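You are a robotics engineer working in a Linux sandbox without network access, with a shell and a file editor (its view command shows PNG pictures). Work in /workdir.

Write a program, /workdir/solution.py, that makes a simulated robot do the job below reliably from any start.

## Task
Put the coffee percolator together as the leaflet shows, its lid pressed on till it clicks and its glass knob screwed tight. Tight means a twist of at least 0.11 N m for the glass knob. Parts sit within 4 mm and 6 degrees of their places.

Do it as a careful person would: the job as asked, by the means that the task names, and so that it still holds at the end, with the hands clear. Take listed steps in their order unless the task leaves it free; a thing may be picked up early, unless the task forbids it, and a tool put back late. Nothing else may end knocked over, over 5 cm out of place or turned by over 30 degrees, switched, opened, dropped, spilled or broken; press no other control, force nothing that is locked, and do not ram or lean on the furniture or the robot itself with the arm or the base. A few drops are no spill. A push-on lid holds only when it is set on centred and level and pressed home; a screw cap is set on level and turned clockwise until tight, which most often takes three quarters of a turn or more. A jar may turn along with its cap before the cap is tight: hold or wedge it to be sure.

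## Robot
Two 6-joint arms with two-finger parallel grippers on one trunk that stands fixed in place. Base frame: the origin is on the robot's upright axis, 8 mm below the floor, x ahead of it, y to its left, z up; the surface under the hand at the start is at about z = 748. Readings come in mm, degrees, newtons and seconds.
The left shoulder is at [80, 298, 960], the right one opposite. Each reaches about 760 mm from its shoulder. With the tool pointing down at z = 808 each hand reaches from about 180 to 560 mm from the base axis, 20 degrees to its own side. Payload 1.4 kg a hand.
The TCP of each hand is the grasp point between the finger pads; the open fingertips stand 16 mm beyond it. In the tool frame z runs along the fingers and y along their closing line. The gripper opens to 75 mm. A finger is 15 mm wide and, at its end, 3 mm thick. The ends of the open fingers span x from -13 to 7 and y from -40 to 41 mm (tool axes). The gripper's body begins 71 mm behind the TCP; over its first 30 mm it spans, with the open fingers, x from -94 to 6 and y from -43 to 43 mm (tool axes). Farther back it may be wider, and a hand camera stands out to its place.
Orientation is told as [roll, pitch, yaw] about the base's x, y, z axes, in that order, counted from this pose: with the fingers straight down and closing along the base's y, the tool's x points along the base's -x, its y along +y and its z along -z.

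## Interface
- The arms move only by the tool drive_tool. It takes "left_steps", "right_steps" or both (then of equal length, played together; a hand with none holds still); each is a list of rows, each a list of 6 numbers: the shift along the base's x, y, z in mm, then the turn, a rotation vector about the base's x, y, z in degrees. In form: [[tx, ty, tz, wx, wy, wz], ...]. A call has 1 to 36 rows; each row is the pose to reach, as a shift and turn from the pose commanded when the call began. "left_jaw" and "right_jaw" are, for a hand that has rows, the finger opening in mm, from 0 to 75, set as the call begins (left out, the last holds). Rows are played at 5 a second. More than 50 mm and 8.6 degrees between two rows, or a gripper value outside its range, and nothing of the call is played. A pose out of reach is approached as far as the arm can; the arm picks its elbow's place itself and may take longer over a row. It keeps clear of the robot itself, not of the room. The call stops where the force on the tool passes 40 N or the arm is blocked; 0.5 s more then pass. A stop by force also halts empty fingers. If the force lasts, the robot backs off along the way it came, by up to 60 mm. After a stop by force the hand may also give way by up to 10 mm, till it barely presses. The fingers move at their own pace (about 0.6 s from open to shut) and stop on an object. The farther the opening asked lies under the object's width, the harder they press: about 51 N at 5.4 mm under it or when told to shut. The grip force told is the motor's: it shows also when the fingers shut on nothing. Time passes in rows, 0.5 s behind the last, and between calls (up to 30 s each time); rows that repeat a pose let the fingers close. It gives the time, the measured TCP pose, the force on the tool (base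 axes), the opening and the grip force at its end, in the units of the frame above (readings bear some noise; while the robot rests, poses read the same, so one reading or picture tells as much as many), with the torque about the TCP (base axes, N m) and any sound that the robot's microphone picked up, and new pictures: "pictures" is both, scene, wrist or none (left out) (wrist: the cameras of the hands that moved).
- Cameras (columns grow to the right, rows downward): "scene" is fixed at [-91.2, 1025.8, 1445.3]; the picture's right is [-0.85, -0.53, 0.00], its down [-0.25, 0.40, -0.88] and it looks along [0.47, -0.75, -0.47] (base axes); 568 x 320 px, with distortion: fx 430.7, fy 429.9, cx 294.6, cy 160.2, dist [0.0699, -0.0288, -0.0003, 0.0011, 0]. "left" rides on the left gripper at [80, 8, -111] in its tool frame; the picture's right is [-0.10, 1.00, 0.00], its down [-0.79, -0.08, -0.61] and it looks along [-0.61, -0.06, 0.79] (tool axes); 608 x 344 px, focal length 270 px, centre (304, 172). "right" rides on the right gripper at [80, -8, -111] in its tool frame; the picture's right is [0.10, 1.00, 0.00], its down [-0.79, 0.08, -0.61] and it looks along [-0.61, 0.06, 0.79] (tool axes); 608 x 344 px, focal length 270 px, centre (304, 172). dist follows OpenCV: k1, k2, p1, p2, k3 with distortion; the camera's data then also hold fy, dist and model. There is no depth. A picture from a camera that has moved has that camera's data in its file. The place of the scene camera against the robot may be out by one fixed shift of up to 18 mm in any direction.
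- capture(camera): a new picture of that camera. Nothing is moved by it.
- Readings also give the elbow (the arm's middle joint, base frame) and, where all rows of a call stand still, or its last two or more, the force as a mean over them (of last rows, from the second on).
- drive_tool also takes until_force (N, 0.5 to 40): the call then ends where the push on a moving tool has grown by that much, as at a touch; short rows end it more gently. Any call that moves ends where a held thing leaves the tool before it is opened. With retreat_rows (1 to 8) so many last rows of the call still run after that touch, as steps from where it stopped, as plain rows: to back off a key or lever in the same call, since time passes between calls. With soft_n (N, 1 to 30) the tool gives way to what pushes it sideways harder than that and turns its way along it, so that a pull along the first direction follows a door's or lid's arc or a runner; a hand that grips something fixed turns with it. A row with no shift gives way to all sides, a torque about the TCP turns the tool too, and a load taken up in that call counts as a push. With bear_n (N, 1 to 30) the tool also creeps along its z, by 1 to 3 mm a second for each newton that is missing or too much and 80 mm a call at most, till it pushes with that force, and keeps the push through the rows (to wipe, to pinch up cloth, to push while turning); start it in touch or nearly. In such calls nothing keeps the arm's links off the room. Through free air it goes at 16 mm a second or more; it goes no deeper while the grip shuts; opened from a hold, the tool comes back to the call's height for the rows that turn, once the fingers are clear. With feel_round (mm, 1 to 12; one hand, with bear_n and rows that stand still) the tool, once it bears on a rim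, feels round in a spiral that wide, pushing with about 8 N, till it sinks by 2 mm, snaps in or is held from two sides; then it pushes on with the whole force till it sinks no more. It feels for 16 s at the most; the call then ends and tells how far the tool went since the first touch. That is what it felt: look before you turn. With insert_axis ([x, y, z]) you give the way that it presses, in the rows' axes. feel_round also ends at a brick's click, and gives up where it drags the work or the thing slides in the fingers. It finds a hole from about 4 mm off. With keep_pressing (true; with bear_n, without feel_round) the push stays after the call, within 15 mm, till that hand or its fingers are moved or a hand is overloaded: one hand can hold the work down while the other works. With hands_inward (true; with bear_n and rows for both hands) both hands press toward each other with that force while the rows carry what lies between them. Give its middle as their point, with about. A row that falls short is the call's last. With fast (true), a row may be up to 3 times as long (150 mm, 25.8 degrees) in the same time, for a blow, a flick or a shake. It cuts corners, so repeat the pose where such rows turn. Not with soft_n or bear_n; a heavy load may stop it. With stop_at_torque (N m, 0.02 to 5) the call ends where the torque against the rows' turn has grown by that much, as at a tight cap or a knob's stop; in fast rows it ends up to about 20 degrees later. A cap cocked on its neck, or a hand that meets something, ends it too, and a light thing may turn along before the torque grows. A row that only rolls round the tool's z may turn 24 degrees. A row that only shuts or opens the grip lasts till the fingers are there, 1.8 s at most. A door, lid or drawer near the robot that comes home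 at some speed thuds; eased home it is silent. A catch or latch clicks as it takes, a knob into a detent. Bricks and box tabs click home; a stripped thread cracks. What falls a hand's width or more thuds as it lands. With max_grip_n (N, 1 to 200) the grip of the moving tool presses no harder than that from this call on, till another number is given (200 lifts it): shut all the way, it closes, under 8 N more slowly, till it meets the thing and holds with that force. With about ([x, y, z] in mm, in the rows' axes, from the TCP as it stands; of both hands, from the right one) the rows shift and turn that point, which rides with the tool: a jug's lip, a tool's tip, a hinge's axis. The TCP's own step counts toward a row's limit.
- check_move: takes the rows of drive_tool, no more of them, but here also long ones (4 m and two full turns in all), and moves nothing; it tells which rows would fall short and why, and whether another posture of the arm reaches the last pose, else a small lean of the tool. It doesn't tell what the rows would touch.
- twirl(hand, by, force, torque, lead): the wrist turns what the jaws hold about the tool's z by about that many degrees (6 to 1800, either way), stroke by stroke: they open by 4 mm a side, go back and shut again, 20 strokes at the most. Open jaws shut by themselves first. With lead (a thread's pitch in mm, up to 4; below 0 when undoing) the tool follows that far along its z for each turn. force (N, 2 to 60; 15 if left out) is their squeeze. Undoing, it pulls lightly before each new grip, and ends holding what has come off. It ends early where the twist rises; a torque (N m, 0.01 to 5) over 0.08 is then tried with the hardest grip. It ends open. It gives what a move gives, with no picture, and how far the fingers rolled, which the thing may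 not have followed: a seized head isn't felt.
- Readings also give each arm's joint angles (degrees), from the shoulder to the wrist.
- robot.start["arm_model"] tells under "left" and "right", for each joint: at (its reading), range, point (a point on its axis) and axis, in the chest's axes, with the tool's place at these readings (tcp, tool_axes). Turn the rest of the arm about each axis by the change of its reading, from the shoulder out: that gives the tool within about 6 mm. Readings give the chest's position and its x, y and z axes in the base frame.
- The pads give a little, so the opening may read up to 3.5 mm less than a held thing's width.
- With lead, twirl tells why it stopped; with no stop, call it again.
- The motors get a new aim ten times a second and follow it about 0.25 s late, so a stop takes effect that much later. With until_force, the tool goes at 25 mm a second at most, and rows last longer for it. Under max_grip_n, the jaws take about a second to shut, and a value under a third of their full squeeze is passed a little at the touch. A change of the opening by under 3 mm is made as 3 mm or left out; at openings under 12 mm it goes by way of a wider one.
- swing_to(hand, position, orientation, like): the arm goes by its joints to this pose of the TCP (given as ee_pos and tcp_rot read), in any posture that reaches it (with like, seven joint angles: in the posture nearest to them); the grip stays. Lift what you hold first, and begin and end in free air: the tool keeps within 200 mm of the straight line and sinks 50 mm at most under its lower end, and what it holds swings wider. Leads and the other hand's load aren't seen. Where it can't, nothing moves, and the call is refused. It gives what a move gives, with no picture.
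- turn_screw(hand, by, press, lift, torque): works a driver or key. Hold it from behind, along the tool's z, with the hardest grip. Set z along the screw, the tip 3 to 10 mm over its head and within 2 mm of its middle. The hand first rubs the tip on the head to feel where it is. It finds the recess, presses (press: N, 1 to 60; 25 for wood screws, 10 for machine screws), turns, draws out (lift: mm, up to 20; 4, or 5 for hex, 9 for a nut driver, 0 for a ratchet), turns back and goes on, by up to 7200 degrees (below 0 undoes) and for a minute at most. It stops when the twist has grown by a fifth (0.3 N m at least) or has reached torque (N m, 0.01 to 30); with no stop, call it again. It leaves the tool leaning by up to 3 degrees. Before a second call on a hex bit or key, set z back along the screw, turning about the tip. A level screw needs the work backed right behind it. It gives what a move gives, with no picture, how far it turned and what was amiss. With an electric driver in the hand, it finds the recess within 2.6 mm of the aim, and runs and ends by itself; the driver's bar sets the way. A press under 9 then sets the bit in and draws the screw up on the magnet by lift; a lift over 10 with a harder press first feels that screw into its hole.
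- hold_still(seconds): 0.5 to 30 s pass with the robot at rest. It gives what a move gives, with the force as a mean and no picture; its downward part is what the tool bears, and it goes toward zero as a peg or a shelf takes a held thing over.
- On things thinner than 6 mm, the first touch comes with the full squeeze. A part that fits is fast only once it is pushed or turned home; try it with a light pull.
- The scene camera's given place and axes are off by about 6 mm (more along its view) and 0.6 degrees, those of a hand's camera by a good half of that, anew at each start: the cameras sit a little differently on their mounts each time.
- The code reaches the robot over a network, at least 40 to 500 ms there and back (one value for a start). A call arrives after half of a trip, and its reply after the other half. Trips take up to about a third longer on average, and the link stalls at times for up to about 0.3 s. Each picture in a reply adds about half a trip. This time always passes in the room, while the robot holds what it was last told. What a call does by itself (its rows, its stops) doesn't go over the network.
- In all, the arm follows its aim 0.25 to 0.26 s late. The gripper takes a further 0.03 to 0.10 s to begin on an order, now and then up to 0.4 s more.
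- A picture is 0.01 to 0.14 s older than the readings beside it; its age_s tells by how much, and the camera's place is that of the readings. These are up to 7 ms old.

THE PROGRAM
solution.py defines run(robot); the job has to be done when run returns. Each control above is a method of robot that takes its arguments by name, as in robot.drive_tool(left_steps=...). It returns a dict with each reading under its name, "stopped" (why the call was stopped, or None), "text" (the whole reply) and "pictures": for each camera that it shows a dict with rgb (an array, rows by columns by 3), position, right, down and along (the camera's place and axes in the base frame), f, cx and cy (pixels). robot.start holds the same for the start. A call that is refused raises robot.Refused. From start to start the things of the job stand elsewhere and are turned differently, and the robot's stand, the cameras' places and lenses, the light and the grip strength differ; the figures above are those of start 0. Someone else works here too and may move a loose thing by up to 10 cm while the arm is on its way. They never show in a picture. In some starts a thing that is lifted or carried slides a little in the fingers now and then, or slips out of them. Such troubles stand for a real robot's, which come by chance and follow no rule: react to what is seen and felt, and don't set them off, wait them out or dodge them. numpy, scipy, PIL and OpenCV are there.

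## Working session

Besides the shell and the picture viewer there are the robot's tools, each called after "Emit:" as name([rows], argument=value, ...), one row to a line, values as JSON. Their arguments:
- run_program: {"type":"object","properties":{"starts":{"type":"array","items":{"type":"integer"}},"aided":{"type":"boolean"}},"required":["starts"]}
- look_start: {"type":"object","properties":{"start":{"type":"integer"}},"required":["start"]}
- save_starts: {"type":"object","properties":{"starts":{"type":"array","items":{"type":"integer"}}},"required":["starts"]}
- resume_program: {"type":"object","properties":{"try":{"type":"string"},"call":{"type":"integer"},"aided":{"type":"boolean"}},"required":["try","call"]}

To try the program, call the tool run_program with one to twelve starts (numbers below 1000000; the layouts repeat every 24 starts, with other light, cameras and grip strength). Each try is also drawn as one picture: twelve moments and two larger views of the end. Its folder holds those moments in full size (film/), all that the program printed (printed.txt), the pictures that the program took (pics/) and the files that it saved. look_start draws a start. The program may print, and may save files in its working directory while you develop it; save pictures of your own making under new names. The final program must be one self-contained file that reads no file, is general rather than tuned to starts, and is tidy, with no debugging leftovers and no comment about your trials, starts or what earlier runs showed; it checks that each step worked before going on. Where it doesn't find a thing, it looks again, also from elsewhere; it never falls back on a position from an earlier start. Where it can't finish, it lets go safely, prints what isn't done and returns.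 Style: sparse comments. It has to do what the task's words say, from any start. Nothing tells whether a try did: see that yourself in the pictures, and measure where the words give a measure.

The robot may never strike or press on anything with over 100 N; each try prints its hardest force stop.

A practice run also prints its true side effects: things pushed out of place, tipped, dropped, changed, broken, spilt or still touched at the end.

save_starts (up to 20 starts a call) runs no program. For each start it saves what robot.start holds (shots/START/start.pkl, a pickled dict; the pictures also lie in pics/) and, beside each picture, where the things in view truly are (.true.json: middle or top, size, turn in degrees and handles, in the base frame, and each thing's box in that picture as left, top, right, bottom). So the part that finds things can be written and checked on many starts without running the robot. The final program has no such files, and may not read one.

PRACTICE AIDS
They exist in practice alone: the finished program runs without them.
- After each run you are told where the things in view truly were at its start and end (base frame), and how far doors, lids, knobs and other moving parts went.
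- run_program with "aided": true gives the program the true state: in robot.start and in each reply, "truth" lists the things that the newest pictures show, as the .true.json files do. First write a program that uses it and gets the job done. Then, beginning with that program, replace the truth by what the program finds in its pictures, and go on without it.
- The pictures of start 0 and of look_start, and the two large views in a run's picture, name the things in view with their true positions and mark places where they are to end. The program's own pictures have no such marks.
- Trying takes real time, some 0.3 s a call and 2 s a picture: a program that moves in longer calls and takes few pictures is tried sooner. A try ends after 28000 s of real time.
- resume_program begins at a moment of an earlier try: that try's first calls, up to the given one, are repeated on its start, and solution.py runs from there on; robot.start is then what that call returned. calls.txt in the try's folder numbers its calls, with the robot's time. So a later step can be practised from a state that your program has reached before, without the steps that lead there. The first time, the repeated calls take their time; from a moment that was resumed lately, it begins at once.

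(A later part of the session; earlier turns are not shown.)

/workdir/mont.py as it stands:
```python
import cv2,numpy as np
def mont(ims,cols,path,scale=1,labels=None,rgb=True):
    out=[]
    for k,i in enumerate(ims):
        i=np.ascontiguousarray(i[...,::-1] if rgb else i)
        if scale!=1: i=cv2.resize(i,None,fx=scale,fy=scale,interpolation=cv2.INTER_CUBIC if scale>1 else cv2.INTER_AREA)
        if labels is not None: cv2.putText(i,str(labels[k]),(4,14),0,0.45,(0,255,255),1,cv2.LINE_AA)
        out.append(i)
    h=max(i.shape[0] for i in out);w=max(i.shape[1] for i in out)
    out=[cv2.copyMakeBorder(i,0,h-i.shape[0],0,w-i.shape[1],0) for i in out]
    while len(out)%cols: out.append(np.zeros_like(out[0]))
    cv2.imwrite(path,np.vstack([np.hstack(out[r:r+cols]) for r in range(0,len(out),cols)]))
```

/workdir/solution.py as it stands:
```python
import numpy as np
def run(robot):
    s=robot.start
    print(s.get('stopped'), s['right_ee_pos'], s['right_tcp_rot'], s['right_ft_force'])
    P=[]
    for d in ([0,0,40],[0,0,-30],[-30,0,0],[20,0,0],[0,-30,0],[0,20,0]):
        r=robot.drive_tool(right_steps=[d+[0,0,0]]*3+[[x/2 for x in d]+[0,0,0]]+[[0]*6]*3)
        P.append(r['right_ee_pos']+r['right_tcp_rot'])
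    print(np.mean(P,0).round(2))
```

```bash
cd /workdir && cat mod/30_see.py
```

```text
# ---------------------------------------------------------------- seeing

def ramp(x, low, high):
    return np.clip((x - low) / (high - low), 0, 1)


@dataclass(eq=False)
class Station:
    """Where a picture was taken from: joint readings, a correction of the tool's pose, and what is expected of that."""
    arm: Limb
    q: np.ndarray
    fix: np.ndarray = field(default_factory=lambda: np.zeros(6))
    expected: np.ndarray = field(default_factory=lambda: np.zeros(6))
    slack: tuple = (0.5, 0.5, 0.5, 0.1, 0.1, 0.1)

    def frames(self):
        return chain(self.arm.side, self.q, self.arm.errors)

    def camera(self):
        return self.frames()[6] @ motion(self.fix) @ self.arm.mount


class View:
    """A hand camera's picture."""

    def __init__(self, reply, arm, other):
        picture = reply["pictures"][arm.name]
        self.rgb, self.f = picture["rgb"], picture["f"]
        self.centre = np.array([picture["cx"], picture["cy"]]) - 0.5
        self.arm, self.opening = arm, reply[arm.name + "_opening"]
        self.station = Station(arm, solve_joints(arm.side, camera_pose(picture) @ inv(arm.told_mount))[0])
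        self.other = Station(other, other.read_joints(reply))
        self.other_opening = reply[other.name + "_opening"]
        self.backdrop = None
        rgb = self.rgb.astype("f4")
        grey = rgb.mean(2, keepdims=True)
        self.image = cv2.GaussianBlur(2 * rgb - grey, (0, 0), 0.5)
        self.light = cv2.GaussianBlur(grey, (0, 0), 3) + 20
        self.update()

    def update(self):
        self.X = self.station.camera()
        beside = inv(self.X) @ self.other.frames()[6]
        self.clear = self.uncovered([apply(inv(self.arm.mount), piece) for piece in hand_pieces(self.opening)[:-1]], 3)
        self.clear &= self.uncovered([apply(beside, piece) for piece in hand_pieces(self.other_opening) + list(CAMERA_PIECES)], 1)
        self.clear = np.pad(self.clear[4:-4, 4:-4], 4)

    def uncovered(self, pieces, margin):
        covered = np.zeros(self.rgb.shape[:2], "u1")
        for piece in pieces:
            if piece[:, 2].min() > 5:
                cv2.fillConvexPoly(covered, cv2.convexHull(self.project(piece).round().astype("i4")), 1)
        return cv2.dilate(covered, np.ones((2 * margin + 1,) * 2, "u1")) == 0

    @property
    def tool(self):
        return self.X @ inv(self.arm.mount)

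    def shift(self, by):
        """Takes the picture to have been made that far from where the readings say, and only roughly there."""
        self.station.fix[:3] += by @ self.tool[:3, :3]
        self.station.expected, self.station.slack = self.station.fix.copy(), (5, 5, 5, 0.3, 0.3, 0.3)
        self.update()

    def project(self, points):
        return self.centre + self.f * points[..., :2] / np.maximum(points[..., 2:], 1)

    def pixels(self, points):
        return self.project(apply(inv(self.X), points))

    def index(self, uv):
        rows, columns = self.clear.shape
        return np.clip(uv[..., 1] + 0.5, 0, rows - 1).astype(int), np.clip(uv[..., 0] + 0.5, 0, columns - 1).astype(int)

    def without(self, things):
        """The clear pixels that none of these things covers."""
        hulls = [apply(inv(self.X) @ thing.X, thing.shape.hull).reshape(-1, 18, 3) for thing in things]
        return self.clear & self.uncovered([pair for rings in hulls for pair in np.hstack([rings[:-1], rings[1:]])], 2)

    def tint(self):
        """Warmth, greenness and brightness."""
        r, g, b = np.log(cv2.GaussianBlur(self.rgb.astype("f4"), (0, 0), 0.9) + 6).transpose(2, 0, 1)
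        return np.dstack([r - b, g - (r + b) / 2, (r + g + b) / 3])

    @cached_property
    def layers(self):
        """Edge strength in eight directions, then how well each of the parts' colours fits."""
        smooth = cv2.GaussianBlur(self.image, (0, 0), 0.6)
        gx, gy = (cv2.Sobel(smooth, -1, *order, scale=1 / 8) / self.light[..., None] for order in ((1, 0), (0, 1)))
        xx, yy, xy = (cv2.GaussianBlur(p.mean(2), (0, 0), 0.7) for p in (gx * gx, gy * gy, gx * gy))
        total = xx + yy + 0.014 ** 2
        edges = [np.maximum(((xx - yy) * np.cos(a) + 2 * xy * np.sin(a)) / total, 0) ** 2 for a in np.arange(8) * np.pi / 4]
        edges = [e - cv2.blur(e, (21, 21)) for e in edges]
        return (np.array(edges + self.colours()) * 127).astype("i1")

    def colours(self):
        warm, green, bright = cv2.split(self.tint() - self.arm.table_tint)
        rough = np.sqrt(cv2.GaussianBlur((bright - cv2.GaussianBlur(bright, (0, 0), 3)) ** 2, (0, 0), 1.5))
        blue = ramp(-warm, 0.2, 0.4) * ramp(-green, 0.03, 0.06)
        gold = ramp(warm, 0.15, 0.3) * ramp(green, 0.01, 0.05)
        red = ramp(warm, 0.1, 0.3) * ramp(-green, 0.06, 0.14)
        grey = ramp(-warm, 0.03, 0.08) * ramp(warm, -0.32, -0.24) * ramp(bright, -1.3, -0.9)
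        wire = ramp(-abs(warm + 0.05), -0.2, -0.12) * ramp(rough, 0.02, 0.06) * ramp(bright, -1.1, -0.7)
        table = ramp(-abs(warm - 0.01), -0.075, -0.045) * ramp(-abs(green), -0.03, -0.018) * ramp(bright, -0.7, -0.5)
        return [blue, gold, red, grey, wire, table * ramp(-rough, -0.08, -0.04)]

    def on_plane(self, height):
        """Where each pixel's ray meets a level plane."""
        rows, columns = self.clear.shape
        uv = grid(np.arange(rows), np.arange(columns))[:, ::-1]
        rays = np.c_[(uv - self.centre) / self.f, np.ones(len(uv))] @ self.X[:3, :3].T
        reach = (height - self.X[2, 3]) / np.minimum(rays[:, 2:], -1e-3)
        return (self.X[:3, 3] + rays * reach).reshape(rows, columns, 3)

    def match(self, Z, points, tangents, sigma, contrast=0.04):
        """Ties model edges, placed by Z in the camera's frame, to the nearest edges of the picture."""
        x = apply(Z, points)
        uv = self.project(x)
        along = unit(self.project(apply(Z, points + 0.1 * tangents)) - uv)
        normal = along[:, ::-1] * (1, -1)
        offsets = span(round(12 * sigma) / 4 + 0.75, 0.25)
        lines = uv[:, None] + normal[:, None] * offsets[:, None]
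        values = sum(cv2.remap(self.image, (lines + along[:, None] * k).astype("f4"), None, cv2.INTER_LINEAR,
                               borderMode=cv2.BORDER_REPLICATE) for k in (-1.5, -0.5, 0.5, 1.5)) / 4
        slope = norm(values[:, 4:] - values[:, :-4], axis=2) / 3 ** 0.5 / self.light[self.index(uv)][:, None]
        before, middle, after, offsets = slope[:, :-2], slope[:, 1:-1], slope[:, 2:], offsets[3:-3]
        merit = (middle > before) * (middle >= after) * middle ** 2 / (middle ** 2 + contrast ** 2)
        merit *= np.exp(-0.5 * (offsets / sigma) ** 2)
        best = np.arange(len(uv)), merit.argmax(1)
        bend = np.minimum(before[best] - 2 * middle[best] + after[best], -1e-6)
        gap = offsets[best[1]] + np.clip(0.125 * (before[best] - after[best]) / bend, -0.2, 0.2)
        pull = np.c_[normal, -(normal * x[:, :2]).sum(1) / x[:, 2]] * (self.f / x[:, 2:]) @ Z[:3, :3]
        J = np.c_[pull, np.cross(points, pull) * RAD]
        weight = merit[best] / (1 + merit[best].sum() / 30) / max(sigma, 0.8) ** 2
        return Sighting(self.station, Z, J.T @ (J * weight[:, None]), J.T @ (weight * gap), merit[best].mean(), len(uv))

    def shows(self, thing, points, others):
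        Z = inv(self.X) @ thing.X
        x = apply(Z, points)
        seen = self.clear[self.index(self.project(x))] & (x[:, 2] > 20)
        for other in others:
            if other is not thing and seen.any():
                seen[seen] = ~other.shape.hides(apply(inv(other.X) @ thing.X, points[seen]), (inv(other.X) @ self.X)[:3, 3])
        return seen

    def outline(self, thing, others):
        eye = (inv(thing.X) @ self.X)[:3, 3]
        points, tangents = thing.shape.edges(eye, 2.5 * norm(eye - thing.shape.height * UP) / self.f)
        seen = self.shows(thing, points, others)
        return points[seen], tangents[seen], seen.mean()

    def sight(self, thing, sigma, others=()):
        points, tangents, share = self.outline(thing, others)
        if len(points) < 8:
            return None
        sighting = self.match(inv(self.X) @ thing.X, points, tangents, min(sigma, 1) if thing.shape is SPRING else sigma)
        sighting.thing, sighting.share = thing, share
        ray = points.mean(0) - inv(sighting.Z)[:3, 3]
        sighting.loosen(np.r_[ray, 0, 0, 0] * thing.shape.rough / norm(points.std(0)))
        return sighting

    def rater(self, thing, others):
        """A function that rates changes of the thing's pose by the edges and colour in the picture."""
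        Z = inv(self.X) @ thing.X
        if self.backdrop:
            return self.change_rater(Z)
        points, tangents, _ = self.outline(thing, others)
        points, tangents = (a[::1 + len(points) // 160] for a in (points, tangents))
        slant = bearing(self.project(apply(Z, points + 0.1 * tangents)) - self.project(apply(Z, points)))
        skin = thing.shape.skin
        skin = skin[self.shows(thing, skin, others) & ~thing.shape.hides(skin, inv(Z)[:3, 3])]
        layer = np.r_[np.round(slant / 22.5 + 4).astype(int) % 8, np.full(len(skin), thing.shape.colour)]
        weights = np.r_[np.full(len(points), 1 / (len(points) + 20)), np.full(len(skin), 0.15 / (len(skin) + 5))]
        coils = [self.coil_rater(Z)] if thing.shape is SPRING and norm(Z[:3, 3]) < 220 else []

        def rate(changes):
            rows, columns = self.landing(np.vstack([points, skin]), Z @ changes)
            score = (self.layers[layer, rows, columns] * self.clear[rows, columns]) @ weights / 127
            return np.mean([score, *(1.5 * coil(changes) for coil in coils)], 0)
        return rate

    def coil_rater(self, Z):
        """Any coil could pass for the spring's end, so this rates how well stripes fill its length and no more."""
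        middle = SPRING.height / 2 * UP
        u, v = unit(self.project(apply(Z, middle)) - self.project(Z[:3, 3]))
        grey = cv2.GaussianBlur(np.log(self.rgb.mean(2) + 15), (0, 0), 0.8)
        bend = sum(w * cv2.Sobel(grey, -1, 2 - k, k, scale=1 / 4) for k, w in enumerate((u * u, 2 * u * v, v * v)))
        stripes = 0.6 - 1 / (1 + (cv2.GaussianBlur(abs(bend), (0, 0), 1) / 0.03) ** 2)
        ray = unit(middle - inv(Z)[:3, 3])
        across = unit(np.cross(ray, UP))
        half = 9.5 * norm(ray[:2]) + 6.3 * abs(ray[2])
        spots = grid(span(4.5, 1.5), span(half + 4, 1))
        weights = np.where(abs(spots[:, 1]) < half + 0.5, 1, -0.5) / (14 * half)
        return lambda changes: stripes[self.landing(middle + spots @ [across, np.cross(across, ray)], Z @ changes)] @ weights

    def change_rater(self, Z):
        """From afar the spring has no clear edges, so this rates how well it covers what is new against the backdrop."""
        gain = np.median((self.rgb + 1.0) / (self.backdrop.rgb + 1.0))
        change = cv2.GaussianBlur(np.log((self.rgb + 25.0) / (gain * self.backdrop.rgb + 25)), (0, 0), 0.6)
        new = (2 * ramp(norm(change, axis=2), 0.1, 0.3) - 1) * self.clear
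        spots = grid(span(7, 1), np.arange(-1.5, 20)) @ [unit(np.cross(inv(Z)[:3, 3], UP)), UP]
        return lambda changes: new[self.landing(spots, Z @ changes)].mean(1)

    def landing(self, points, poses):
        """The pixels of the points, for each of many poses in the camera's frame."""
        points = np.c_[points, np.ones(len(points))].astype("f4")
        return self.index(self.project(points @ poses[:, :3].transpose(0, 2, 1).astype("f4")))

    def votes(self, shape, places, clear):
        """For an upright shape at each place: sums and counts of its edges, its colour and table around it."""
        sums = np.zeros((2, 3, len(places)))
        into = inv(self.X).astype("f4")
        middle = apply(into, places + shape.height / 2 * UP)
        margin = self.f * shape.radius / np.maximum(middle[:, 2:], 1)
        in_picture = (abs(self.project(middle) - self.centre) < self.centre + margin).all(1)
        near = in_picture & (middle[:, 2] > 50) & (norm(middle, axis=1) < 620)
        eye = self.X[:3, 3] - places
        bins = (norm(eye[:, :2], axis=1) // 30) * 100 + np.clip(eye[:, 2] // 30, 0, 99)
        for key in np.unique(bins[near]):
            chosen = np.flatnonzero(near & (bins == key))
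            points, tangents, skin, around = shape.pattern(key // 100 * 30 + 15, key % 100 * 30 + 15)
            facing = bearing(eye[chosen])
            axes = np.stack([direction(facing), direction(facing + 90), np.tile(UP, (len(chosen), 1))], 1) @ into[:3, :3].T
            origin = apply(into, places[chosen])[:, None]
            uv = self.project(origin + points @ axes)
            slant = bearing(self.project(origin + (points + 0.1 * tangents) @ axes) - uv)
            groups = ((uv, np.round(slant / 22.5 + 4).astype(int) % 8), (self.project(origin + skin @ axes), shape.colour),
                      (self.project(origin + around @ axes), TABLE))
            for k, (spots, layer) in enumerate(groups):
                rows, columns = self.index(spots)
                seen = clear[rows, columns] / max(rows.shape[1], 1)
                sums[:, k, chosen] = (self.layers[layer, rows, columns] * seen).sum(1) / 127, seen.sum(1)
        return sums * np.minimum(330 / norm(middle, axis=1), 1) ** 2


@dataclass(eq=False)
class Sighting:
    """The normal equations of a thing's pose in one picture, about the pose Z."""
    station: Station
    Z: np.ndarray
    H: np.ndarray
    b: np.ndarray
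    quality: float
    count: int
    thing: Thing = None
    share: float = 1.0
    misfit: float = 0.0

    def loosen(self, error):
        """Allows for an error of the pose of about this size and direction."""
        pull = self.H @ error
        self.H, self.b = self.H - np.outer(pull, pull) / (1 + pull @ error), self.b - pull * (self.b @ error) / (1 + pull @ error)


def adjust(sightings, table, arms=(), slack=1.0, doubt=np.inf):
    """One least-squares step for the things, the stations and the given arms. Returns the table's height."""
    things, stations = (list(dict.fromkeys(getattr(s, key) for s in sightings)) for key in ("thing", "station"))
    slots, size = {}, 1
    for block in things + stations + list(arms):
        width = 42 if block in arms else 6
        slots[block], size = np.arange(size, size + width), size + width
    H, b = np.zeros((size, size)), np.zeros(size)

    def add(where, J, weight, pull):
        H[np.ix_(where, where)] += J.T @ weight @ J
        b[where] += J.T @ pull

    H[0, 0] = 1e-3 if arms else 1e9
    for thing in things:
        if thing.on_table:
            thing.expected[2, 3] = table
        weight = inv(thing.spread @ thing.spread.T)
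        J = np.c_[np.eye(6), [0, 0, -thing.on_table, 0, 0, 0]]
        add(np.r_[slots[thing], 0], J, weight, weight @ twist(inv(thing.X) @ thing.expected))
    for station in stations:
        weight = np.diag((np.array(station.slack) * slack) ** -2)
        add(slots[station], np.eye(6), weight, weight @ (station.expected - station.fix))
    for arm in arms:
        add(slots[arm], np.eye(42), LINK_ERROR_WEIGHTS, -LINK_ERROR_WEIGHTS @ arm.errors)
    frames = {station: station.frames() for station in stations}
    for s in sightings:
        station, links = s.station, frames[s.station]
        error = twist(inv(links[6] @ motion(station.fix) @ station.arm.mount @ s.Z) @ s.thing.X)
        pull = s.b - s.H @ error
        s.misfit = pull @ np.linalg.solve(s.H + 1e-3 * np.eye(6), pull) + norm(station.fix / station.slack / slack) ** 2
        where, J = [slots[s.thing], slots[station]], [np.eye(6), -carry(links[6], s.thing.X)]
        if station.arm in arms:
            where.append(slots[station.arm])
            J += [-carry(link, s.thing.X) for link in links]
        trust = 1 / (1 + s.misfit / doubt)
        add(np.concatenate(where), np.hstack(J), s.H * trust, pull * trust)
    step = np.linalg.solve(H, b)
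    for thing in things:
        thing.X = thing.X @ motion(step[slots[thing]])
    for station in stations:
        station.fix = station.fix + step[slots[station]]
    for arm in arms:
        arm.errors = arm.errors + step[slots[arm]]
    return table + step[0]


def fit(views, things, table, others=(), sigmas=(2, 1.5, 1, 0.8, 0.8), slack=1.0):
    """Draws the things onto their edges in the views."""
    sightings = []
    for sigma in sigmas:
        sightings = [s for view in views for thing in things if (s := view.sight(thing, sigma, [*things, *others]))]
        adjust(sightings, table, slack=slack)
        for view in views:
            view.X = view.station.camera()
    return sightings


def seek(views, thing, others=()):
    """Moves the thing to its best pose within its slack, by sampling ever closer round the best ones."""
    raters = [view.rater(thing, others) for view in views]
    random = np.random.default_rng(0)
    steps = random.normal(size=(3000, 6)) * random.uniform(0.2, 1.4, (3000, 1))
    for spread in (0.3, 0.15, 0.08, 0):
        steps[:, 5] = 0
        moves = steps * thing.slack
        changes = np.tile(np.eye(4), (len(steps), 1, 1))
        changes[:, :3, :3] = Rotation.from_rotvec(moves[:, 3:], degrees=True).as_matrix()
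        changes[:, :3, 3] = moves[:, :3] + thing.pivot * (UP - changes[:, :3, 2])
        scores = np.mean([rate(changes) for rate in raters], 0) - 0.008 * (steps ** 2).sum(1)
        best = steps[np.argsort(-scores)[:50]]
        steps = np.vstack([best, np.repeat(best, 24, 0) + spread * random.normal(size=(1200, 6)) * random.random((1200, 6))])
    thing.X = thing.X @ changes[scores.argmax()]
    return scores.max()


def quality(sightings, thing):
    own = [s for s in sightings if s.thing is thing]
    return sum(s.quality * s.count for s in own) / (sum(s.count for s in own) + 3)


def fit_mount(views):
    """Finds where a camera truly sits on its hand, from the outline of the fingers."""
    arm = views[0].arm
    given = inv(arm.mount)
    Z = given
    ends = list(zip(FINGER_EDGE[:-1], FINGER_EDGE[1:], (10, 8, 8, 6, 8, 1, 3, 8, 10, 14, 14)))
    points = np.vstack([a + (np.arange(n)[:, None] + 0.5) / n * (b - a) for a, b, n in ends])
    tangents = np.vstack([np.tile(unit(b - a), (n, 1)) for a, b, n in ends])
    J = carry(np.eye(4), arm.mount)
    weight = J.T @ np.diag(np.array([3, 3, 3, 0.3, 0.3, 0.3]) ** -2.0) @ J
    for sigma in (10, 8, 6, 4, 3, 2, 2, 1.5, 1, 1, 0.8):
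        found = [view.match(Z, (points + (0, view.opening / 2, 0)) * flip, tangents * flip, sigma, 0.2)
                 for view in views for flip in ((1, 1, 1), (1, -1, 1))]
        pull = sum(s.b for s in found) + weight @ twist(inv(Z) @ given)
        Z = Z @ motion(np.linalg.solve(sum(s.H for s in found) + weight, pull))
    arm.mount = inv(Z)


def fit_table_tint(views, table):
    """The commonest warm tint in the middle of the work area is the table's."""
    samples = []
    for view in views:
        inside = (abs(view.on_plane(table)[..., :2] - (480, 20)) < (190, 240)).all(2)
        samples.append(view.tint()[inside & view.clear])
    samples = np.vstack(samples)
    samples = samples[(samples[:, 0] > -0.05) & (samples[:, 2] > np.percentile(samples[:, 2], 90) - 0.5)]
    tint = np.median(samples, 0)
    for width in (0.1, 0.05, 0.03):
        tint = np.median(samples[abs(samples[:, 0] - tint[0]) < width], 0)
    views[0].arm.table_tint = tint


def likeness(views, shape, places, others=()):
    """How well an upright shape at each of the places fits the views, from 0 to about 1."""
    sums, counts = sum(view.votes(shape, places, view.without(others)) for view in views)
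    edges, colour, around = np.maximum(sums, 0) / (counts + 0.15)
    return 2 * edges * (0.05 + 0.95 * colour) * (0.3 + 0.7 * around)


def likely_places(views, shape, places):
    """Those places at which at least one view, and a fair share of all, shows the shape's colour."""
    hits, seen = np.zeros((2, len(places)))
    for view in views:
        at = view.index(view.pixels(places + shape.skin.mean(0)))
        size = int(shape.radius * 1.3) | 1
        hits += view.clear[at] & (cv2.blur(view.layers[shape.colour].astype("u1"), (size, size))[at] > 15)
        seen += view.clear[at]
    return places[hits > 0.3 * seen]


def peaks(places, scores, count, apart):
    found = []
    scores = scores.copy()
    while len(found) < count and len(scores) and scores.max() > 0:
        found.append(places[scores.argmax()])
        scores[norm(places - found[-1], axis=1) < apart] = 0
    return found
```

```bash
cd /workdir; cat build.sh final.sh; cat dev/lib.py; cat dev/fd.py; ls dev
```

```text
cd /workdir; cat mod/*.py dev/head.py $1 > solution.py; python3 -m py_compile solution.py
cd /workdir; cat mod/*.py | grep -v '# DEV$' > solution.py; python3 -m py_compile solution.py
import os
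os.environ['OPENBLAS_NUM_THREADS']='1'
import glob,pickle,sys,time
sys.path.insert(0,'/workdir')
from mont import mont
for _f in sorted(glob.glob('/workdir/mod/*.py')): exec(compile(open(_f).read(),_f,'exec'))
cv2.setNumThreads(1)
np.set_printoptions(precision=2,suppress=True,linewidth=190)
NAMES={'percolator pot':POT,'pump stem':STEM,'stem spring':SPRING,'coffee basket':BASKET,'mesh filter':FILTER,'spreader plate':PLATE,'percolator lid':LID,'seal ring':RING,'glass knob':KNOB}
def truths(replies):
    T={}
    for r in replies:
        for t in r.get('truth') or []:
            if t['name'] in NAMES:
                s=NAMES[t['name']];T[s]=pose(np.r_[t['centre'][:2],t['foot_top_z'][0]]-direction(t['yaw'])*12*(s is POT),(0,0,t['yaw']))
    return T
def draw(v,things,scale=1,gamma=1):
    im=cv2.resize((255*(v.rgb/255)**gamma).astype('u1'),None,fx=scale,fy=scale,interpolation=cv2.INTER_CUBIC)
    for t in things:
        Z=inv(v.X)@t.X;eye=inv(Z)[:3,3];P,_=t.shape.edges(eye,4*norm(eye)/v.f/scale**.5);x=apply(Z,P);uv=v.project(x);ok=v.clear[v.index(uv)]&(x[:,2]>20)
        for o in things:
            if o is not t: I=inv(o.X)@t.X;ok&=~o.shape.hides(apply(I,P),apply(I,eye))
        for q in (uv[ok]+.5)*scale-.5: cv2.circle(im,tuple(np.round(q*4).astype(int)),2,(0,255,0),-1,cv2.LINE_AA,2)
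    return im
def log(*a): pass
def say(*a): print(*[round(float(x),2) if isinstance(x,float) else x for x in a])
def load(run):
    f=open(sorted(glob.glob(f'/workdir/runs/{run}/log.pkl'))[-1],'rb');L=[]
    try:
        while 1: L.append(pickle.load(f))
    except (EOFError,pickle.UnpicklingError): return L
def views_of(run):
    V=[]
    L=[l for l in load(run) if l[0]=='view']
    first={h:[l for l in L if l[1]==h][0][2] for h in('left','right')}
    for l in L:
        A=[Limb(h,first[h]) for h in('left','right')]
        for a,s in zip(A,l[3]): a.errors,a.mount,a.table_tint=s
        k=l[1]=='right';v=View(l[2],A[k],A[1-k]);v.table=l[4];v.reply=l[2];v.clock=l[2]['clock']
        v.T={NAMES[t['name']]:t for t in l[2].get('truth') or [] if t['name'] in NAMES};V.append(v)
    return V
def tfoot(t,s): return np.r_[t['centre'][:2],t['foot_top_z'][0]]-direction(t['yaw'])*13*(s is POT)
def rzmap(pairs,R,Z0,Z1,step=.25,arc=100,scale=3):
    rs=np.arange(1,R,step);zs=np.arange(Z1,Z0,-step);M=np.zeros((len(zs),len(rs)));N=M+1e-9
    for v,t in pairs:
        Z=inv(v.X)@t.X;eye=inv(Z)[:3,3]
        gx,gy=(cv2.Sobel(v.image,-1,*o,scale=1/8)/v.light[...,None] for o in((1,0),(0,1)))
        for a in bearing(eye)+np.linspace(-arc,arc,41):
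            P=rs[None,:,None]*direction(a)+zs[:,None,None]*UP
            uv=v.project(apply(Z,P));n=unit(v.project(apply(Z,P+.1*direction(a+90)))-uv)
            g=[cv2.remap(x,uv.astype('f4'),None,cv2.INTER_CUBIC) for x in(gx,gy)]
            e=norm(g[0]*n[...,1:]-g[1]*n[...,:1],axis=2)-1.5*norm(g[0]*n[...,:1]+g[1]*n[...,1:],axis=2)
            ok=v.clear[v.index(uv)];M+=np.sign(e)*np.sqrt(abs(e))*ok;N=N+ok
    M=M/(N+5);im=cv2.applyColorMap((np.clip(M/M.max(),0,1)**1.5*255).astype('u1'),cv2.COLORMAP_INFERNO)[...,::-1]
    im=np.ascontiguousarray(cv2.resize(im,None,fx=scale,fy=scale));k=scale/step
    for z in range(int(Z0//5+1)*5,int(Z1),5): cv2.putText(im,str(z),(6,int((Z1-z)*k)+4),0,.35,(255,255,255));cv2.line(im,(0,int((Z1-z)*k)),(5,int((Z1-z)*k)),(255,255,255))
    for r in range(5,int(R),5): cv2.putText(im,str(r),(int((r-1)*k)-5,16),0,.35,(255,255,255));cv2.line(im,(int((r-1)*k),0),(int((r-1)*k),5),(255,255,255))
    cv2.polylines(im,[np.array([((r-1)*k+1,(Z1-z)*k+1) for r,z in pairs[0][1].shape.profile]).astype('i4')],True,(0,255,255))
    return im
def pot_in(v,closed=False,cover=()):
    f=tfoot(v.T[POT],POT);p=Thing(CLOSED_POT if closed else POT,pose(f),(3,3,3,.4,.4,1),False,150)
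    seek([v],p,cover);S=fit([v],[p],0,cover,slack=.01)
    return p,quality(S,p),p.top-150*UP-f
def true_thing(v,s,d=0): return Thing(s,pose(np.array(v.T[s]['centre'])-s.height/2*UP+d),(.3,.3,.3,2,2,1),False,s.height/2)
class FakeRobot:
    Refused=KeyError
    def __init__(s,replies): s.replies=list(replies);s.start=s.replies[0]
    def capture(s,camera):
        r=s.replies.pop(0);assert camera in r['pictures'];return r
def called(*a): pass
def show(*a): pass
def report(*a): LAST[:]=a
def checkpoint(*a): pass
def qs(found): return [(round(float(s.quality),2),s.count) for s in found]
LAST=[]
def cks(run):
    out=[]
    for line in open(f'/workdir/runs/{run}/log.txt'):
        if line.startswith('== ck'):
            w=line.split();out.append((int(w[2]),' '.join(w[3:-1]),float(w[-1])))
    return out
_LOGS={}
def replay(run,call,clock):
    if run not in _LOGS: _LOGS.clear();_LOGS[run]=[l for l in load(run) if l[0]=='view']
    L=_LOGS[run]
    R=[l[2] for l in L if l[2]['clock']>=clock] or [L[-1][2]]
    body=Body(FakeRobot(R))
    class U(pickle.Unpickler):
        def persistent_load(s,k): return body if k=='BODY' else globals()[{'_A':'Assembler'}.get(k,k)]
    return U(open(f'/workdir/runs/{run}/ck_{call}.pkl','rb')).load()
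def true_rel(reply,shape):
    T={NAMES[t['name']]:t for t in reply.get('truth') or [] if t['name'] in NAMES}
    if POT not in T or shape not in T: return None
    f=lambda t:np.r_[t['centre'][:2],t['foot_top_z'][0]]
    return f(T[shape])-f(T[POT])+13.3*direction(T[POT]['yaw']),T[shape]['tilt']
# fallen detection on the staged surveys of a run
from dev.lib import *
import dev.lib as LL
for run in sys.argv[2:]:
  C=cks(run)
  for c0,c1 in list(zip([c for c in C if c[1]=='dropped'],[c for c in C if c[1]=='surveyed']))[:int(sys.argv[1])]:
    job=replay(run,c0[0],c0[2]);sc=job.scene
    R=[r for r in job.body.robot.replies if c0[2]<r['clock']<=c1[2]][:12]
    A={a.name:a for a in job.arms}
    V=[View(r,A[list(r['pictures'])[0]],job.other(A[list(r['pictures'])[0]])) for r in R]
    T={NAMES[t['name']]:t for r in R for t in r['truth'] if t['name'] in NAMES}
    print('==',run);sc.things={};LL.say=lambda*a:0;M={}
    for s in SEARCH_ORDER:
        f=sc.find(V,s);M[s]=quality(f,sc.things.get(s))
    for s in (STEM,KNOB,RING):
        t0=time.time();Q=[];LL.say=lambda*a:Q.append(round(float(a[2]),2))
        if M[s]<.68:
            sc.find_fallen(V,s,max(M[s],.5))
            print('  ',s.name,'%.2f'%M[s],Q,s in sc.things and (sc.things[s].middle.round().tolist(),round(tilt(sc.things[s].X))),'true',s in T and (T[s]['centre'],T[s]['tilt']),'%.1fs'%(time.time()-t0))
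a.py
b.py
bias.py
detect_test.py
drop.py
e0.py
e1.py
e2.py
e3.py
e4.py
e5.py
e6.py
e7.py
e8.py
ed.py
errfit.py
errfit2.py
errfit3.py
fd.py
fine.py
fp.py
fv.py
head.py
helix.py
inner.py
jq.py
knobstat.py
lag.py
lay.py
layouts.py
lib.py
mkds.py
mkds2.py
old_job.txt
picks.py
plan_draw.py
plan_test.py
pm.py
r15.py
raw.py
reach.py
res.py
ringonly.py
seatstat.py
sh.py
sim.py
sp.py
spring.py
springset.py
stop.py
strip.py
t1.py
taps.py
truecam.py
unused.py
variants.py
x6.py
zz.py
```

```bash
cd /workdir && cat runs/066_start528/printed.txt; ls runs/066_start528 runs/067_start528; ls runs/066_start528/pics | grep png | tr '\n' ' ' | cut -c1-4000; cat dev/jq.py; cat dev/head.py; cat runs/066_start528/pics/425_*.json
```

```text
Setback: the filter is not where it was
Setback: stopped in row 6 (right hand): the held thing left the tool; the commanded pose is now the measured one
Setback: the knob is not where it was
Setback: the knob is not to be seen in its place
Setback: the knob is not to be seen in its place
Setback: the knob is not to be seen in its place
Not fitted: knob
runs/066_start528:
calls.txt
film
film.png
pics
printed.txt
solution.py

runs/067_start528:
calls.txt
ck_116.pkl
ck_122.pkl
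ck_135.pkl
ck_150.pkl
ck_157.pkl
ck_166.pkl
ck_190.pkl
ck_195.pkl
ck_205.pkl
ck_221.pkl
ck_228.pkl
ck_239.pkl
ck_260.pkl
ck_267.pkl
ck_28.pkl
ck_280.pkl
ck_292.pkl
ck_299.pkl
ck_310.pkl
ck_42.pkl
ck_426.pkl
ck_59.pkl
ck_72.pkl
ck_79.pkl
ck_89.pkl
film
film.png
log.pkl
log.txt
my
pics
printed.txt
solution.py
000_left.png 000_right.png 000_scene.png 007_left.png 009_left.png 012_left.png 014_left.png 017_left.png 019_left.png 022_right.png 024_right.png 027_right.png 029_right.png 032_right.png 034_right.png 037_left.png 040_left.png 052_left.png 055_left.png 058_left.png 065_left.png 066_right.png 069_left.png 070_right.png 082_left.png 083_right.png 086_left.png 091_left.png 098_left.png 099_right.png 101_left.png 102_right.png 104_left.png 105_right.png 108_left.png 109_right.png 112_left.png 113_right.png 122_left.png 123_right.png 127_right.png 131_right.png 134_right.png 140_right.png 141_left.png 148_right.png 149_left.png 151_right.png 152_left.png 160_right.png 161_left.png 164_left.png 168_left.png 170_left.png 173_left.png 175_left.png 177_left.png 179_left.png 181_right.png 184_right.png 186_right.png 188_right.png 190_right.png 192_right.png 197_left.png 198_right.png 200_left.png 205_left.png 209_left.png 210_right.png 212_left.png 213_right.png 216_left.png 217_right.png 218_left.png 219_right.png 220_left.png 221_right.png 222_left.png 224_right.png 226_left.png 227_right.png 230_left.png 231_right.png 236_left.png 237_right.png 239_left.png 240_right.png 248_left.png 249_right.png 252_right.png 261_right.png 267_right.png 268_left.png 272_right.png 273_left.png 275_right.png 276_left.png 283_right.png 284_left.png 287_right.png 291_right.png 293_right.png 297_right.png 298_left.png 302_right.png 303_left.png 307_right.png 308_left.png 311_right.png 312_left.png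 325_right.png 326_left.png 328_right.png 332_right.png 336_right.png 337_left.png 341_right.png 342_left.png 344_right.png 345_left.png 351_right.png 352_left.png 354_right.png 358_right.png 373_left.png 376_left.png 378_left.png 380_left.png 382_left.png 384_left.png 386_right.png 388_right.png 390_right.png 392_right.png 394_right.png 397_right.png 401_left.png 402_right.png 406_right.png 409_right.png 412_right.png 425_left.png 427_left.png 429_left.png 431_left.png 433_left.png 436_left.png 438_right.png 440_right.png 442_right.png 444_right.png 446_right.png 448_right.png 451_right.png 454_left.png 456_left.png 458_left.png 460_left.png 462_left.png 464_left.png 466_right.png 468_right.png 470_right.png 472_right.png 475_right.png 477_right.png 481_left.png 482_right.png 486_left.png 489_left.png 491_left.png 493_left.png 495_left.png 497_left.png 499_right.png 501_right.png 503_right.png 505_right.png 507_right.png 509_right.png 514_left.png 515_right.png 519_left.png 521_left.png 523_left.png 525_left.png 527_left.png 529_left.png 531_right.png 533_right.png 535_right.png 537_right.png 540_right.png 542_right.png 546_left.png 547_right.png 
from dev.lib import *
import json
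d='runs/'+sys.argv[1]
st=pickle.load(open('/workdir/shots/0/start.pkl','rb'))
for n in sys.argv[2:]:
    f=glob.glob(d+'/pics/%03d_*.json'%int(n))[0];h='left' if 'left' in f else 'right'
    j=json.load(open(f));X=camera_pose(j)@inv(Limb(h,st).mount)
    q,s=solve_joints(1 if h=='left' else -1,X);print(n,h,X[:3,3].round(1),q.round(1),round(float(s)),'pitch',round(tilt(X@DOWNWARD),1))
import pickle as _pk
_F=open('log.pkl','wb');_T=open('log.txt','w')
np.set_printoptions(precision=2,suppress=True,linewidth=200)
def log(*a):
    _pk.dump(a,_F);_F.flush()
def say(*a):
    print(*[round(float(x),2) if isinstance(x,(float,np.floating)) else x for x in a],file=_T,flush=True)
_N={'percolator pot':POT,'pump stem':STEM,'stem spring':SPRING,'coffee basket':BASKET,'mesh filter':FILTER,'spreader plate':PLATE,'percolator lid':LID,'seal ring':RING,'glass knob':KNOB}
def true_rel(job,shape):
    T={_N[t['name']]:t for t in job.body.reply.get('truth') or [] if t['name'] in _N}
    if POT not in T or shape not in T: return ''
    f=lambda t:np.r_[t['centre'][:2],t['foot_top_z'][0]]
    return 'T%s t%s'%((f(T[shape])-f(T[POT])+13.3*direction(T[POT]['yaw'])).round(1),T[shape]['tilt'])
_K=[0]
def show(v,things,tag):
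    import os
    os.makedirs('my',exist_ok=True);scale=2
    im=cv2.resize((255*(v.rgb/255)**.8).astype('u1'),None,fx=scale,fy=scale,interpolation=cv2.INTER_CUBIC)
    for t in things:
        Z=inv(v.X)@t.X;eye=inv(Z)[:3,3];P,_=t.shape.edges(eye,4*norm(eye)/v.f);x=apply(Z,P);uv=v.project(x);ok=v.clear[v.index(uv)]&(x[:,2]>20)
        for o in things:
            if o is not t: I=inv(o.X)@t.X;ok&=~o.shape.hides(apply(I,P),apply(I,eye))
        for q in (uv[ok]+.5)*scale-.5: cv2.circle(im,tuple(np.round(q*4).astype(int)),2,(0,255,0),-1,cv2.LINE_AA,2)
    _K[0]+=1;cv2.imwrite('my/%03d_%s_%s.jpg'%(_K[0],tag,v.arm.name[0]),im[::-1,::-1,::-1])
    print('#%d'%_K[0],end='',file=_T)
_C=[0]
def called(control,r):
    _C[0]+=1
    t=r['text']
    if r.get('stopped'): say('  !stopped',_C[0],r['stopped'])
    for line in t.split('\n'):
        if any(w in line.lower() for w in ('sound','click','thud','crack','heard','approached')): say('  !',_C[0],line[:300])
class _P(_pk.Pickler):
    def persistent_id(s,o):
        if isinstance(o,Body): return 'BODY'
        if isinstance(o,Shape) or isinstance(o,type):
            for k,v in globals().items():
                if v is o and k.isidentifier() and k!='Rotation': return k
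def checkpoint(job,tag):
    with open('ck_%d.pkl'%_C[0],'wb') as f: _P(f).dump(job)
    say('== ck',_C[0],tag,job.body.reply['clock'])
def restore(robot,path):
    body=Body(robot)
    class U(_pk.Unpickler):
        def persistent_load(s,k): return body if k=='BODY' else globals()[k]
    _C[0]=int(path.split('_')[-1][:-4])
    return U(open(path,'rb')).load()
def truth(job,shape):
    for t in job.body.reply.get('truth') or []:
        if _N.get(t['name']) is shape: return t['centre'],t['foot_top_z'],'yaw',t['yaw'],'tilt',t['tilt']

def qs(found): return [(round(float(s.quality),2),s.count) for s in found]
def report(job,tag,views,pot,part,found):
    for v in views: show(v,[pot,part],tag)
    rel=inv(pot.X)@part.X
    say(' '+tag,part.shape.name[:4],rel[:3,3].round(1),'t%.1f'%tilt(rel),qs(found),true_rel(job,part.shape),true_rel(job,STEM) if tag=='held' and part.shape in(SPRING,BASKET,FILTER,PLATE) else '')
def finish(job):
    say('END',[s.name for s in job.done],job.body.reply['clock'],_C[0])
_A=Assembler
def _make(robot):
    import os
    if robot.start['clock']>0:
        job=restore(robot,open('/workdir/resume.txt').read().strip())
        job.body.call('hold_still',seconds=.5);job.fetched=set(job.fetched)
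        return job
    return _A(robot)
_run=run
def run(robot):
    global Assembler
    Assembler=_make
    try: _run(robot)
    except Exception:
        import traceback;say(traceback.format_exc());raise

_look=Worker.look
def _logged_look(self,arm):
    view=_look(self,arm)
    log('view', arm.name, self.body.reply, [(a.errors.copy(), a.mount, a.table_tint) for a in self.arms], self.scene.table)
    return view
Worker.look=_logged_look
{"position": [206.1, 308.7, 1102.5], "right": [0.0999, 0.995, -0.0039], "down": [0.7397, -0.0717, 0.6691], "along": [0.6655, -0.0698, -0.7432], "f": 270.5, "cx": 304.0, "cy": 172.0, "age_s": 0.049}
```

```bash
cd /workdir && grep "== ck" runs/067_start528/log.txt | tail -5; sed -n 352,425p runs/066_start528/calls.txt | cut -c1-150; cat mod/20_kin.py | sed -n 60,132p
```

```text
== ck 280 over pot 417.5
== ck 292 settle 427.0
== ck 299 knob 440.4
== ck 310 over pot 464.5
== ck 426 settle 656.6
352 512.9 s capture
353 515.5 s drive_tool
354 515.7 s capture
355 518.8 s drive_tool
356 518.9 s capture
357 534.8 s drive_tool
358 538.3 s drive_tool
359 539.7 s drive_tool
360 539.8 s capture
361 540.0 s capture
362 549.7 s drive_tool
363 555.9 s drive_tool
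364 556.0 s capture
365 558.8 s drive_tool
366 559.8 s drive_tool
367 559.9 s capture
368 561.0 s drive_tool
369 562.0 s drive_tool
370 562.1 s capture
371 564.4 s drive_tool
372 566.3 s drive_tool
373 577.1 s drive_tool
374 580.8 s drive_tool
375 582.6 s drive_tool
376 584.4 s drive_tool
377 585.2 s drive_tool
378 586.7 s drive_tool
379 589.0 s drive_tool
380 595.5 s drive_tool
381 597.3 s drive_tool
382 597.4 s capture
383 600.0 s drive_tool
384 600.2 s capture
385 602.5 s drive_tool
386 602.6 s capture
387 605.2 s drive_tool
388 605.3 s capture
389 608.0 s drive_tool
390 608.1 s capture
391 611.4 s drive_tool
392 611.5 s capture
393 613.4 s drive_tool
394 613.5 s capture
395 616.2 s drive_tool
396 616.3 s capture
397 618.6 s drive_tool
398 618.7 s capture
399 621.4 s drive_tool
400 621.5 s capture
401 624.2 s drive_tool
402 624.3 s capture
403 627.4 s drive_tool
404 627.5 s capture
405 645.1 s drive_tool
406 645.2 s capture
407 649.4 s drive_tool
408 651.2 s drive_tool
409 651.3 s capture
410 654.4 s drive_tool
411 654.5 s capture
412 656.8 s drive_tool
413 656.9 s capture
414 659.6 s drive_tool
415 659.7 s capture
416 662.4 s drive_tool
417 662.5 s capture
418 666.2 s drive_tool
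419 666.3 s capture
420 668.1 s drive_tool
421 668.2 s capture
422 671.4 s drive_tool
423 671.5 s capture
424 673.7 s drive_tool
425 673.9 s capture
def solve_joints(side, X):
    """Joint angles of the ideal arm for tool poses, and how far these stretch it."""
    wrist = X[..., :3, 3] - 44 * X[..., :3, 0] - 166.3 * X[..., :3, 2] - (60, 300 * side, 960)
    q1 = bearing(wrist)
    R = X[..., :3, :3] @ DOWNWARD[:3, :3]
    out, across = (np.einsum("...i,...ij->...j", direction(q1 + turn), R) for turn in (0, 90))
    lean = np.arctan2(out[..., 2], R[..., 2, 2])
    q5 = np.arcsin(np.clip(across[..., 2], -1, 1))
    q6 = -np.arctan2(across[..., 0], across[..., 1])
    r, z = norm(wrist[..., :2], axis=-1) - 20 + 74 * np.sin(lean), wrist[..., 2] + 74 * np.cos(lean)
    stretch = np.hypot(r, z)
    q2 = np.arctan2(r, z) - corner(stretch, UPPER_ARM, FOREARM)
    q3 = np.pi - corner(UPPER_ARM, FOREARM, stretch) - np.arctan2(245, 60)
    return np.stack([q1 * RAD, q2, q3, lean - q2 - q3, q5, q6], -1) / RAD, stretch


def link_error_weights():
    """Inverse covariance of the link errors. Most lies in the wrist, and leaves the TCP right at one posture."""
    sigma = np.tile([0.6, 0.6, 0.6, 0.3, 0.2, 0.2], (7, 1))
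    sigma[3, 4], sigma[4, 3], sigma[5, 5], sigma[6, 1], sigma[0, 4] = 2.5, 1.5, 2.0, 2.5, 0.4
    frames = chain(0, [0, 26, 4, -30, 0, 0])
    spread = np.eye(42)
    for i in (3, 4, 5):
        spread[:3, 6 * i + 3:6 * i + 6] = -carry(frames[i], pose(frames[6][:3, 3]))[:3, 3:]
    spread *= sigma.ravel()
    return inv(spread @ spread.T)


LINK_ERROR_WEIGHTS = link_error_weights()


def camera_pose(picture):
    X = pose(picture["position"])
    X[:3, :3] = Rotation.from_matrix(np.array([picture[k] for k in ("right", "down", "along")]).T).as_matrix()
    return X


class Limb:
    """What is known of one arm's true build."""

    def __init__(self, name, start):
        self.name = name
        self.side = 1 if name == "left" else -1
        self.root = np.array([60.0, 300.0 * self.side, 0.0])
        self.errors = np.zeros(42)
        self.mount = self.told_mount = inv(self.read_pose(start)) @ camera_pose(start["pictures"][name])
        self.table_tint = None

    def read_pose(self, reply):
        X = pose(reply[self.name + "_ee_pos"])
        X[:3, :3] = Rotation.from_euler("xyz", reply[self.name + "_tcp_rot"], degrees=True).as_matrix()
        return X @ DOWNWARD

    def read_joints(self, reply):
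        return solve_joints(self.side, self.read_pose(reply))[0]

    def tool_at(self, q):
        return chain(self.side, q, self.errors)[6]

    def joints_for(self, X):
        """The joint readings at which the tool truly is at X, or None."""
        ideal = X
        for _ in range(16):
            q, stretch = solve_joints(self.side, ideal)
            reached = self.tool_at(q)
            if distance(reached, X) < 0.05:
                break
            ideal = X @ inv(reached) @ chain(self.side, q)[6]
        if stretch > 170 and (q > JOINT_LOW - OVERRUN).all() and (q < JOINT_HIGH + OVERRUN).all():
            return q
        return None
```

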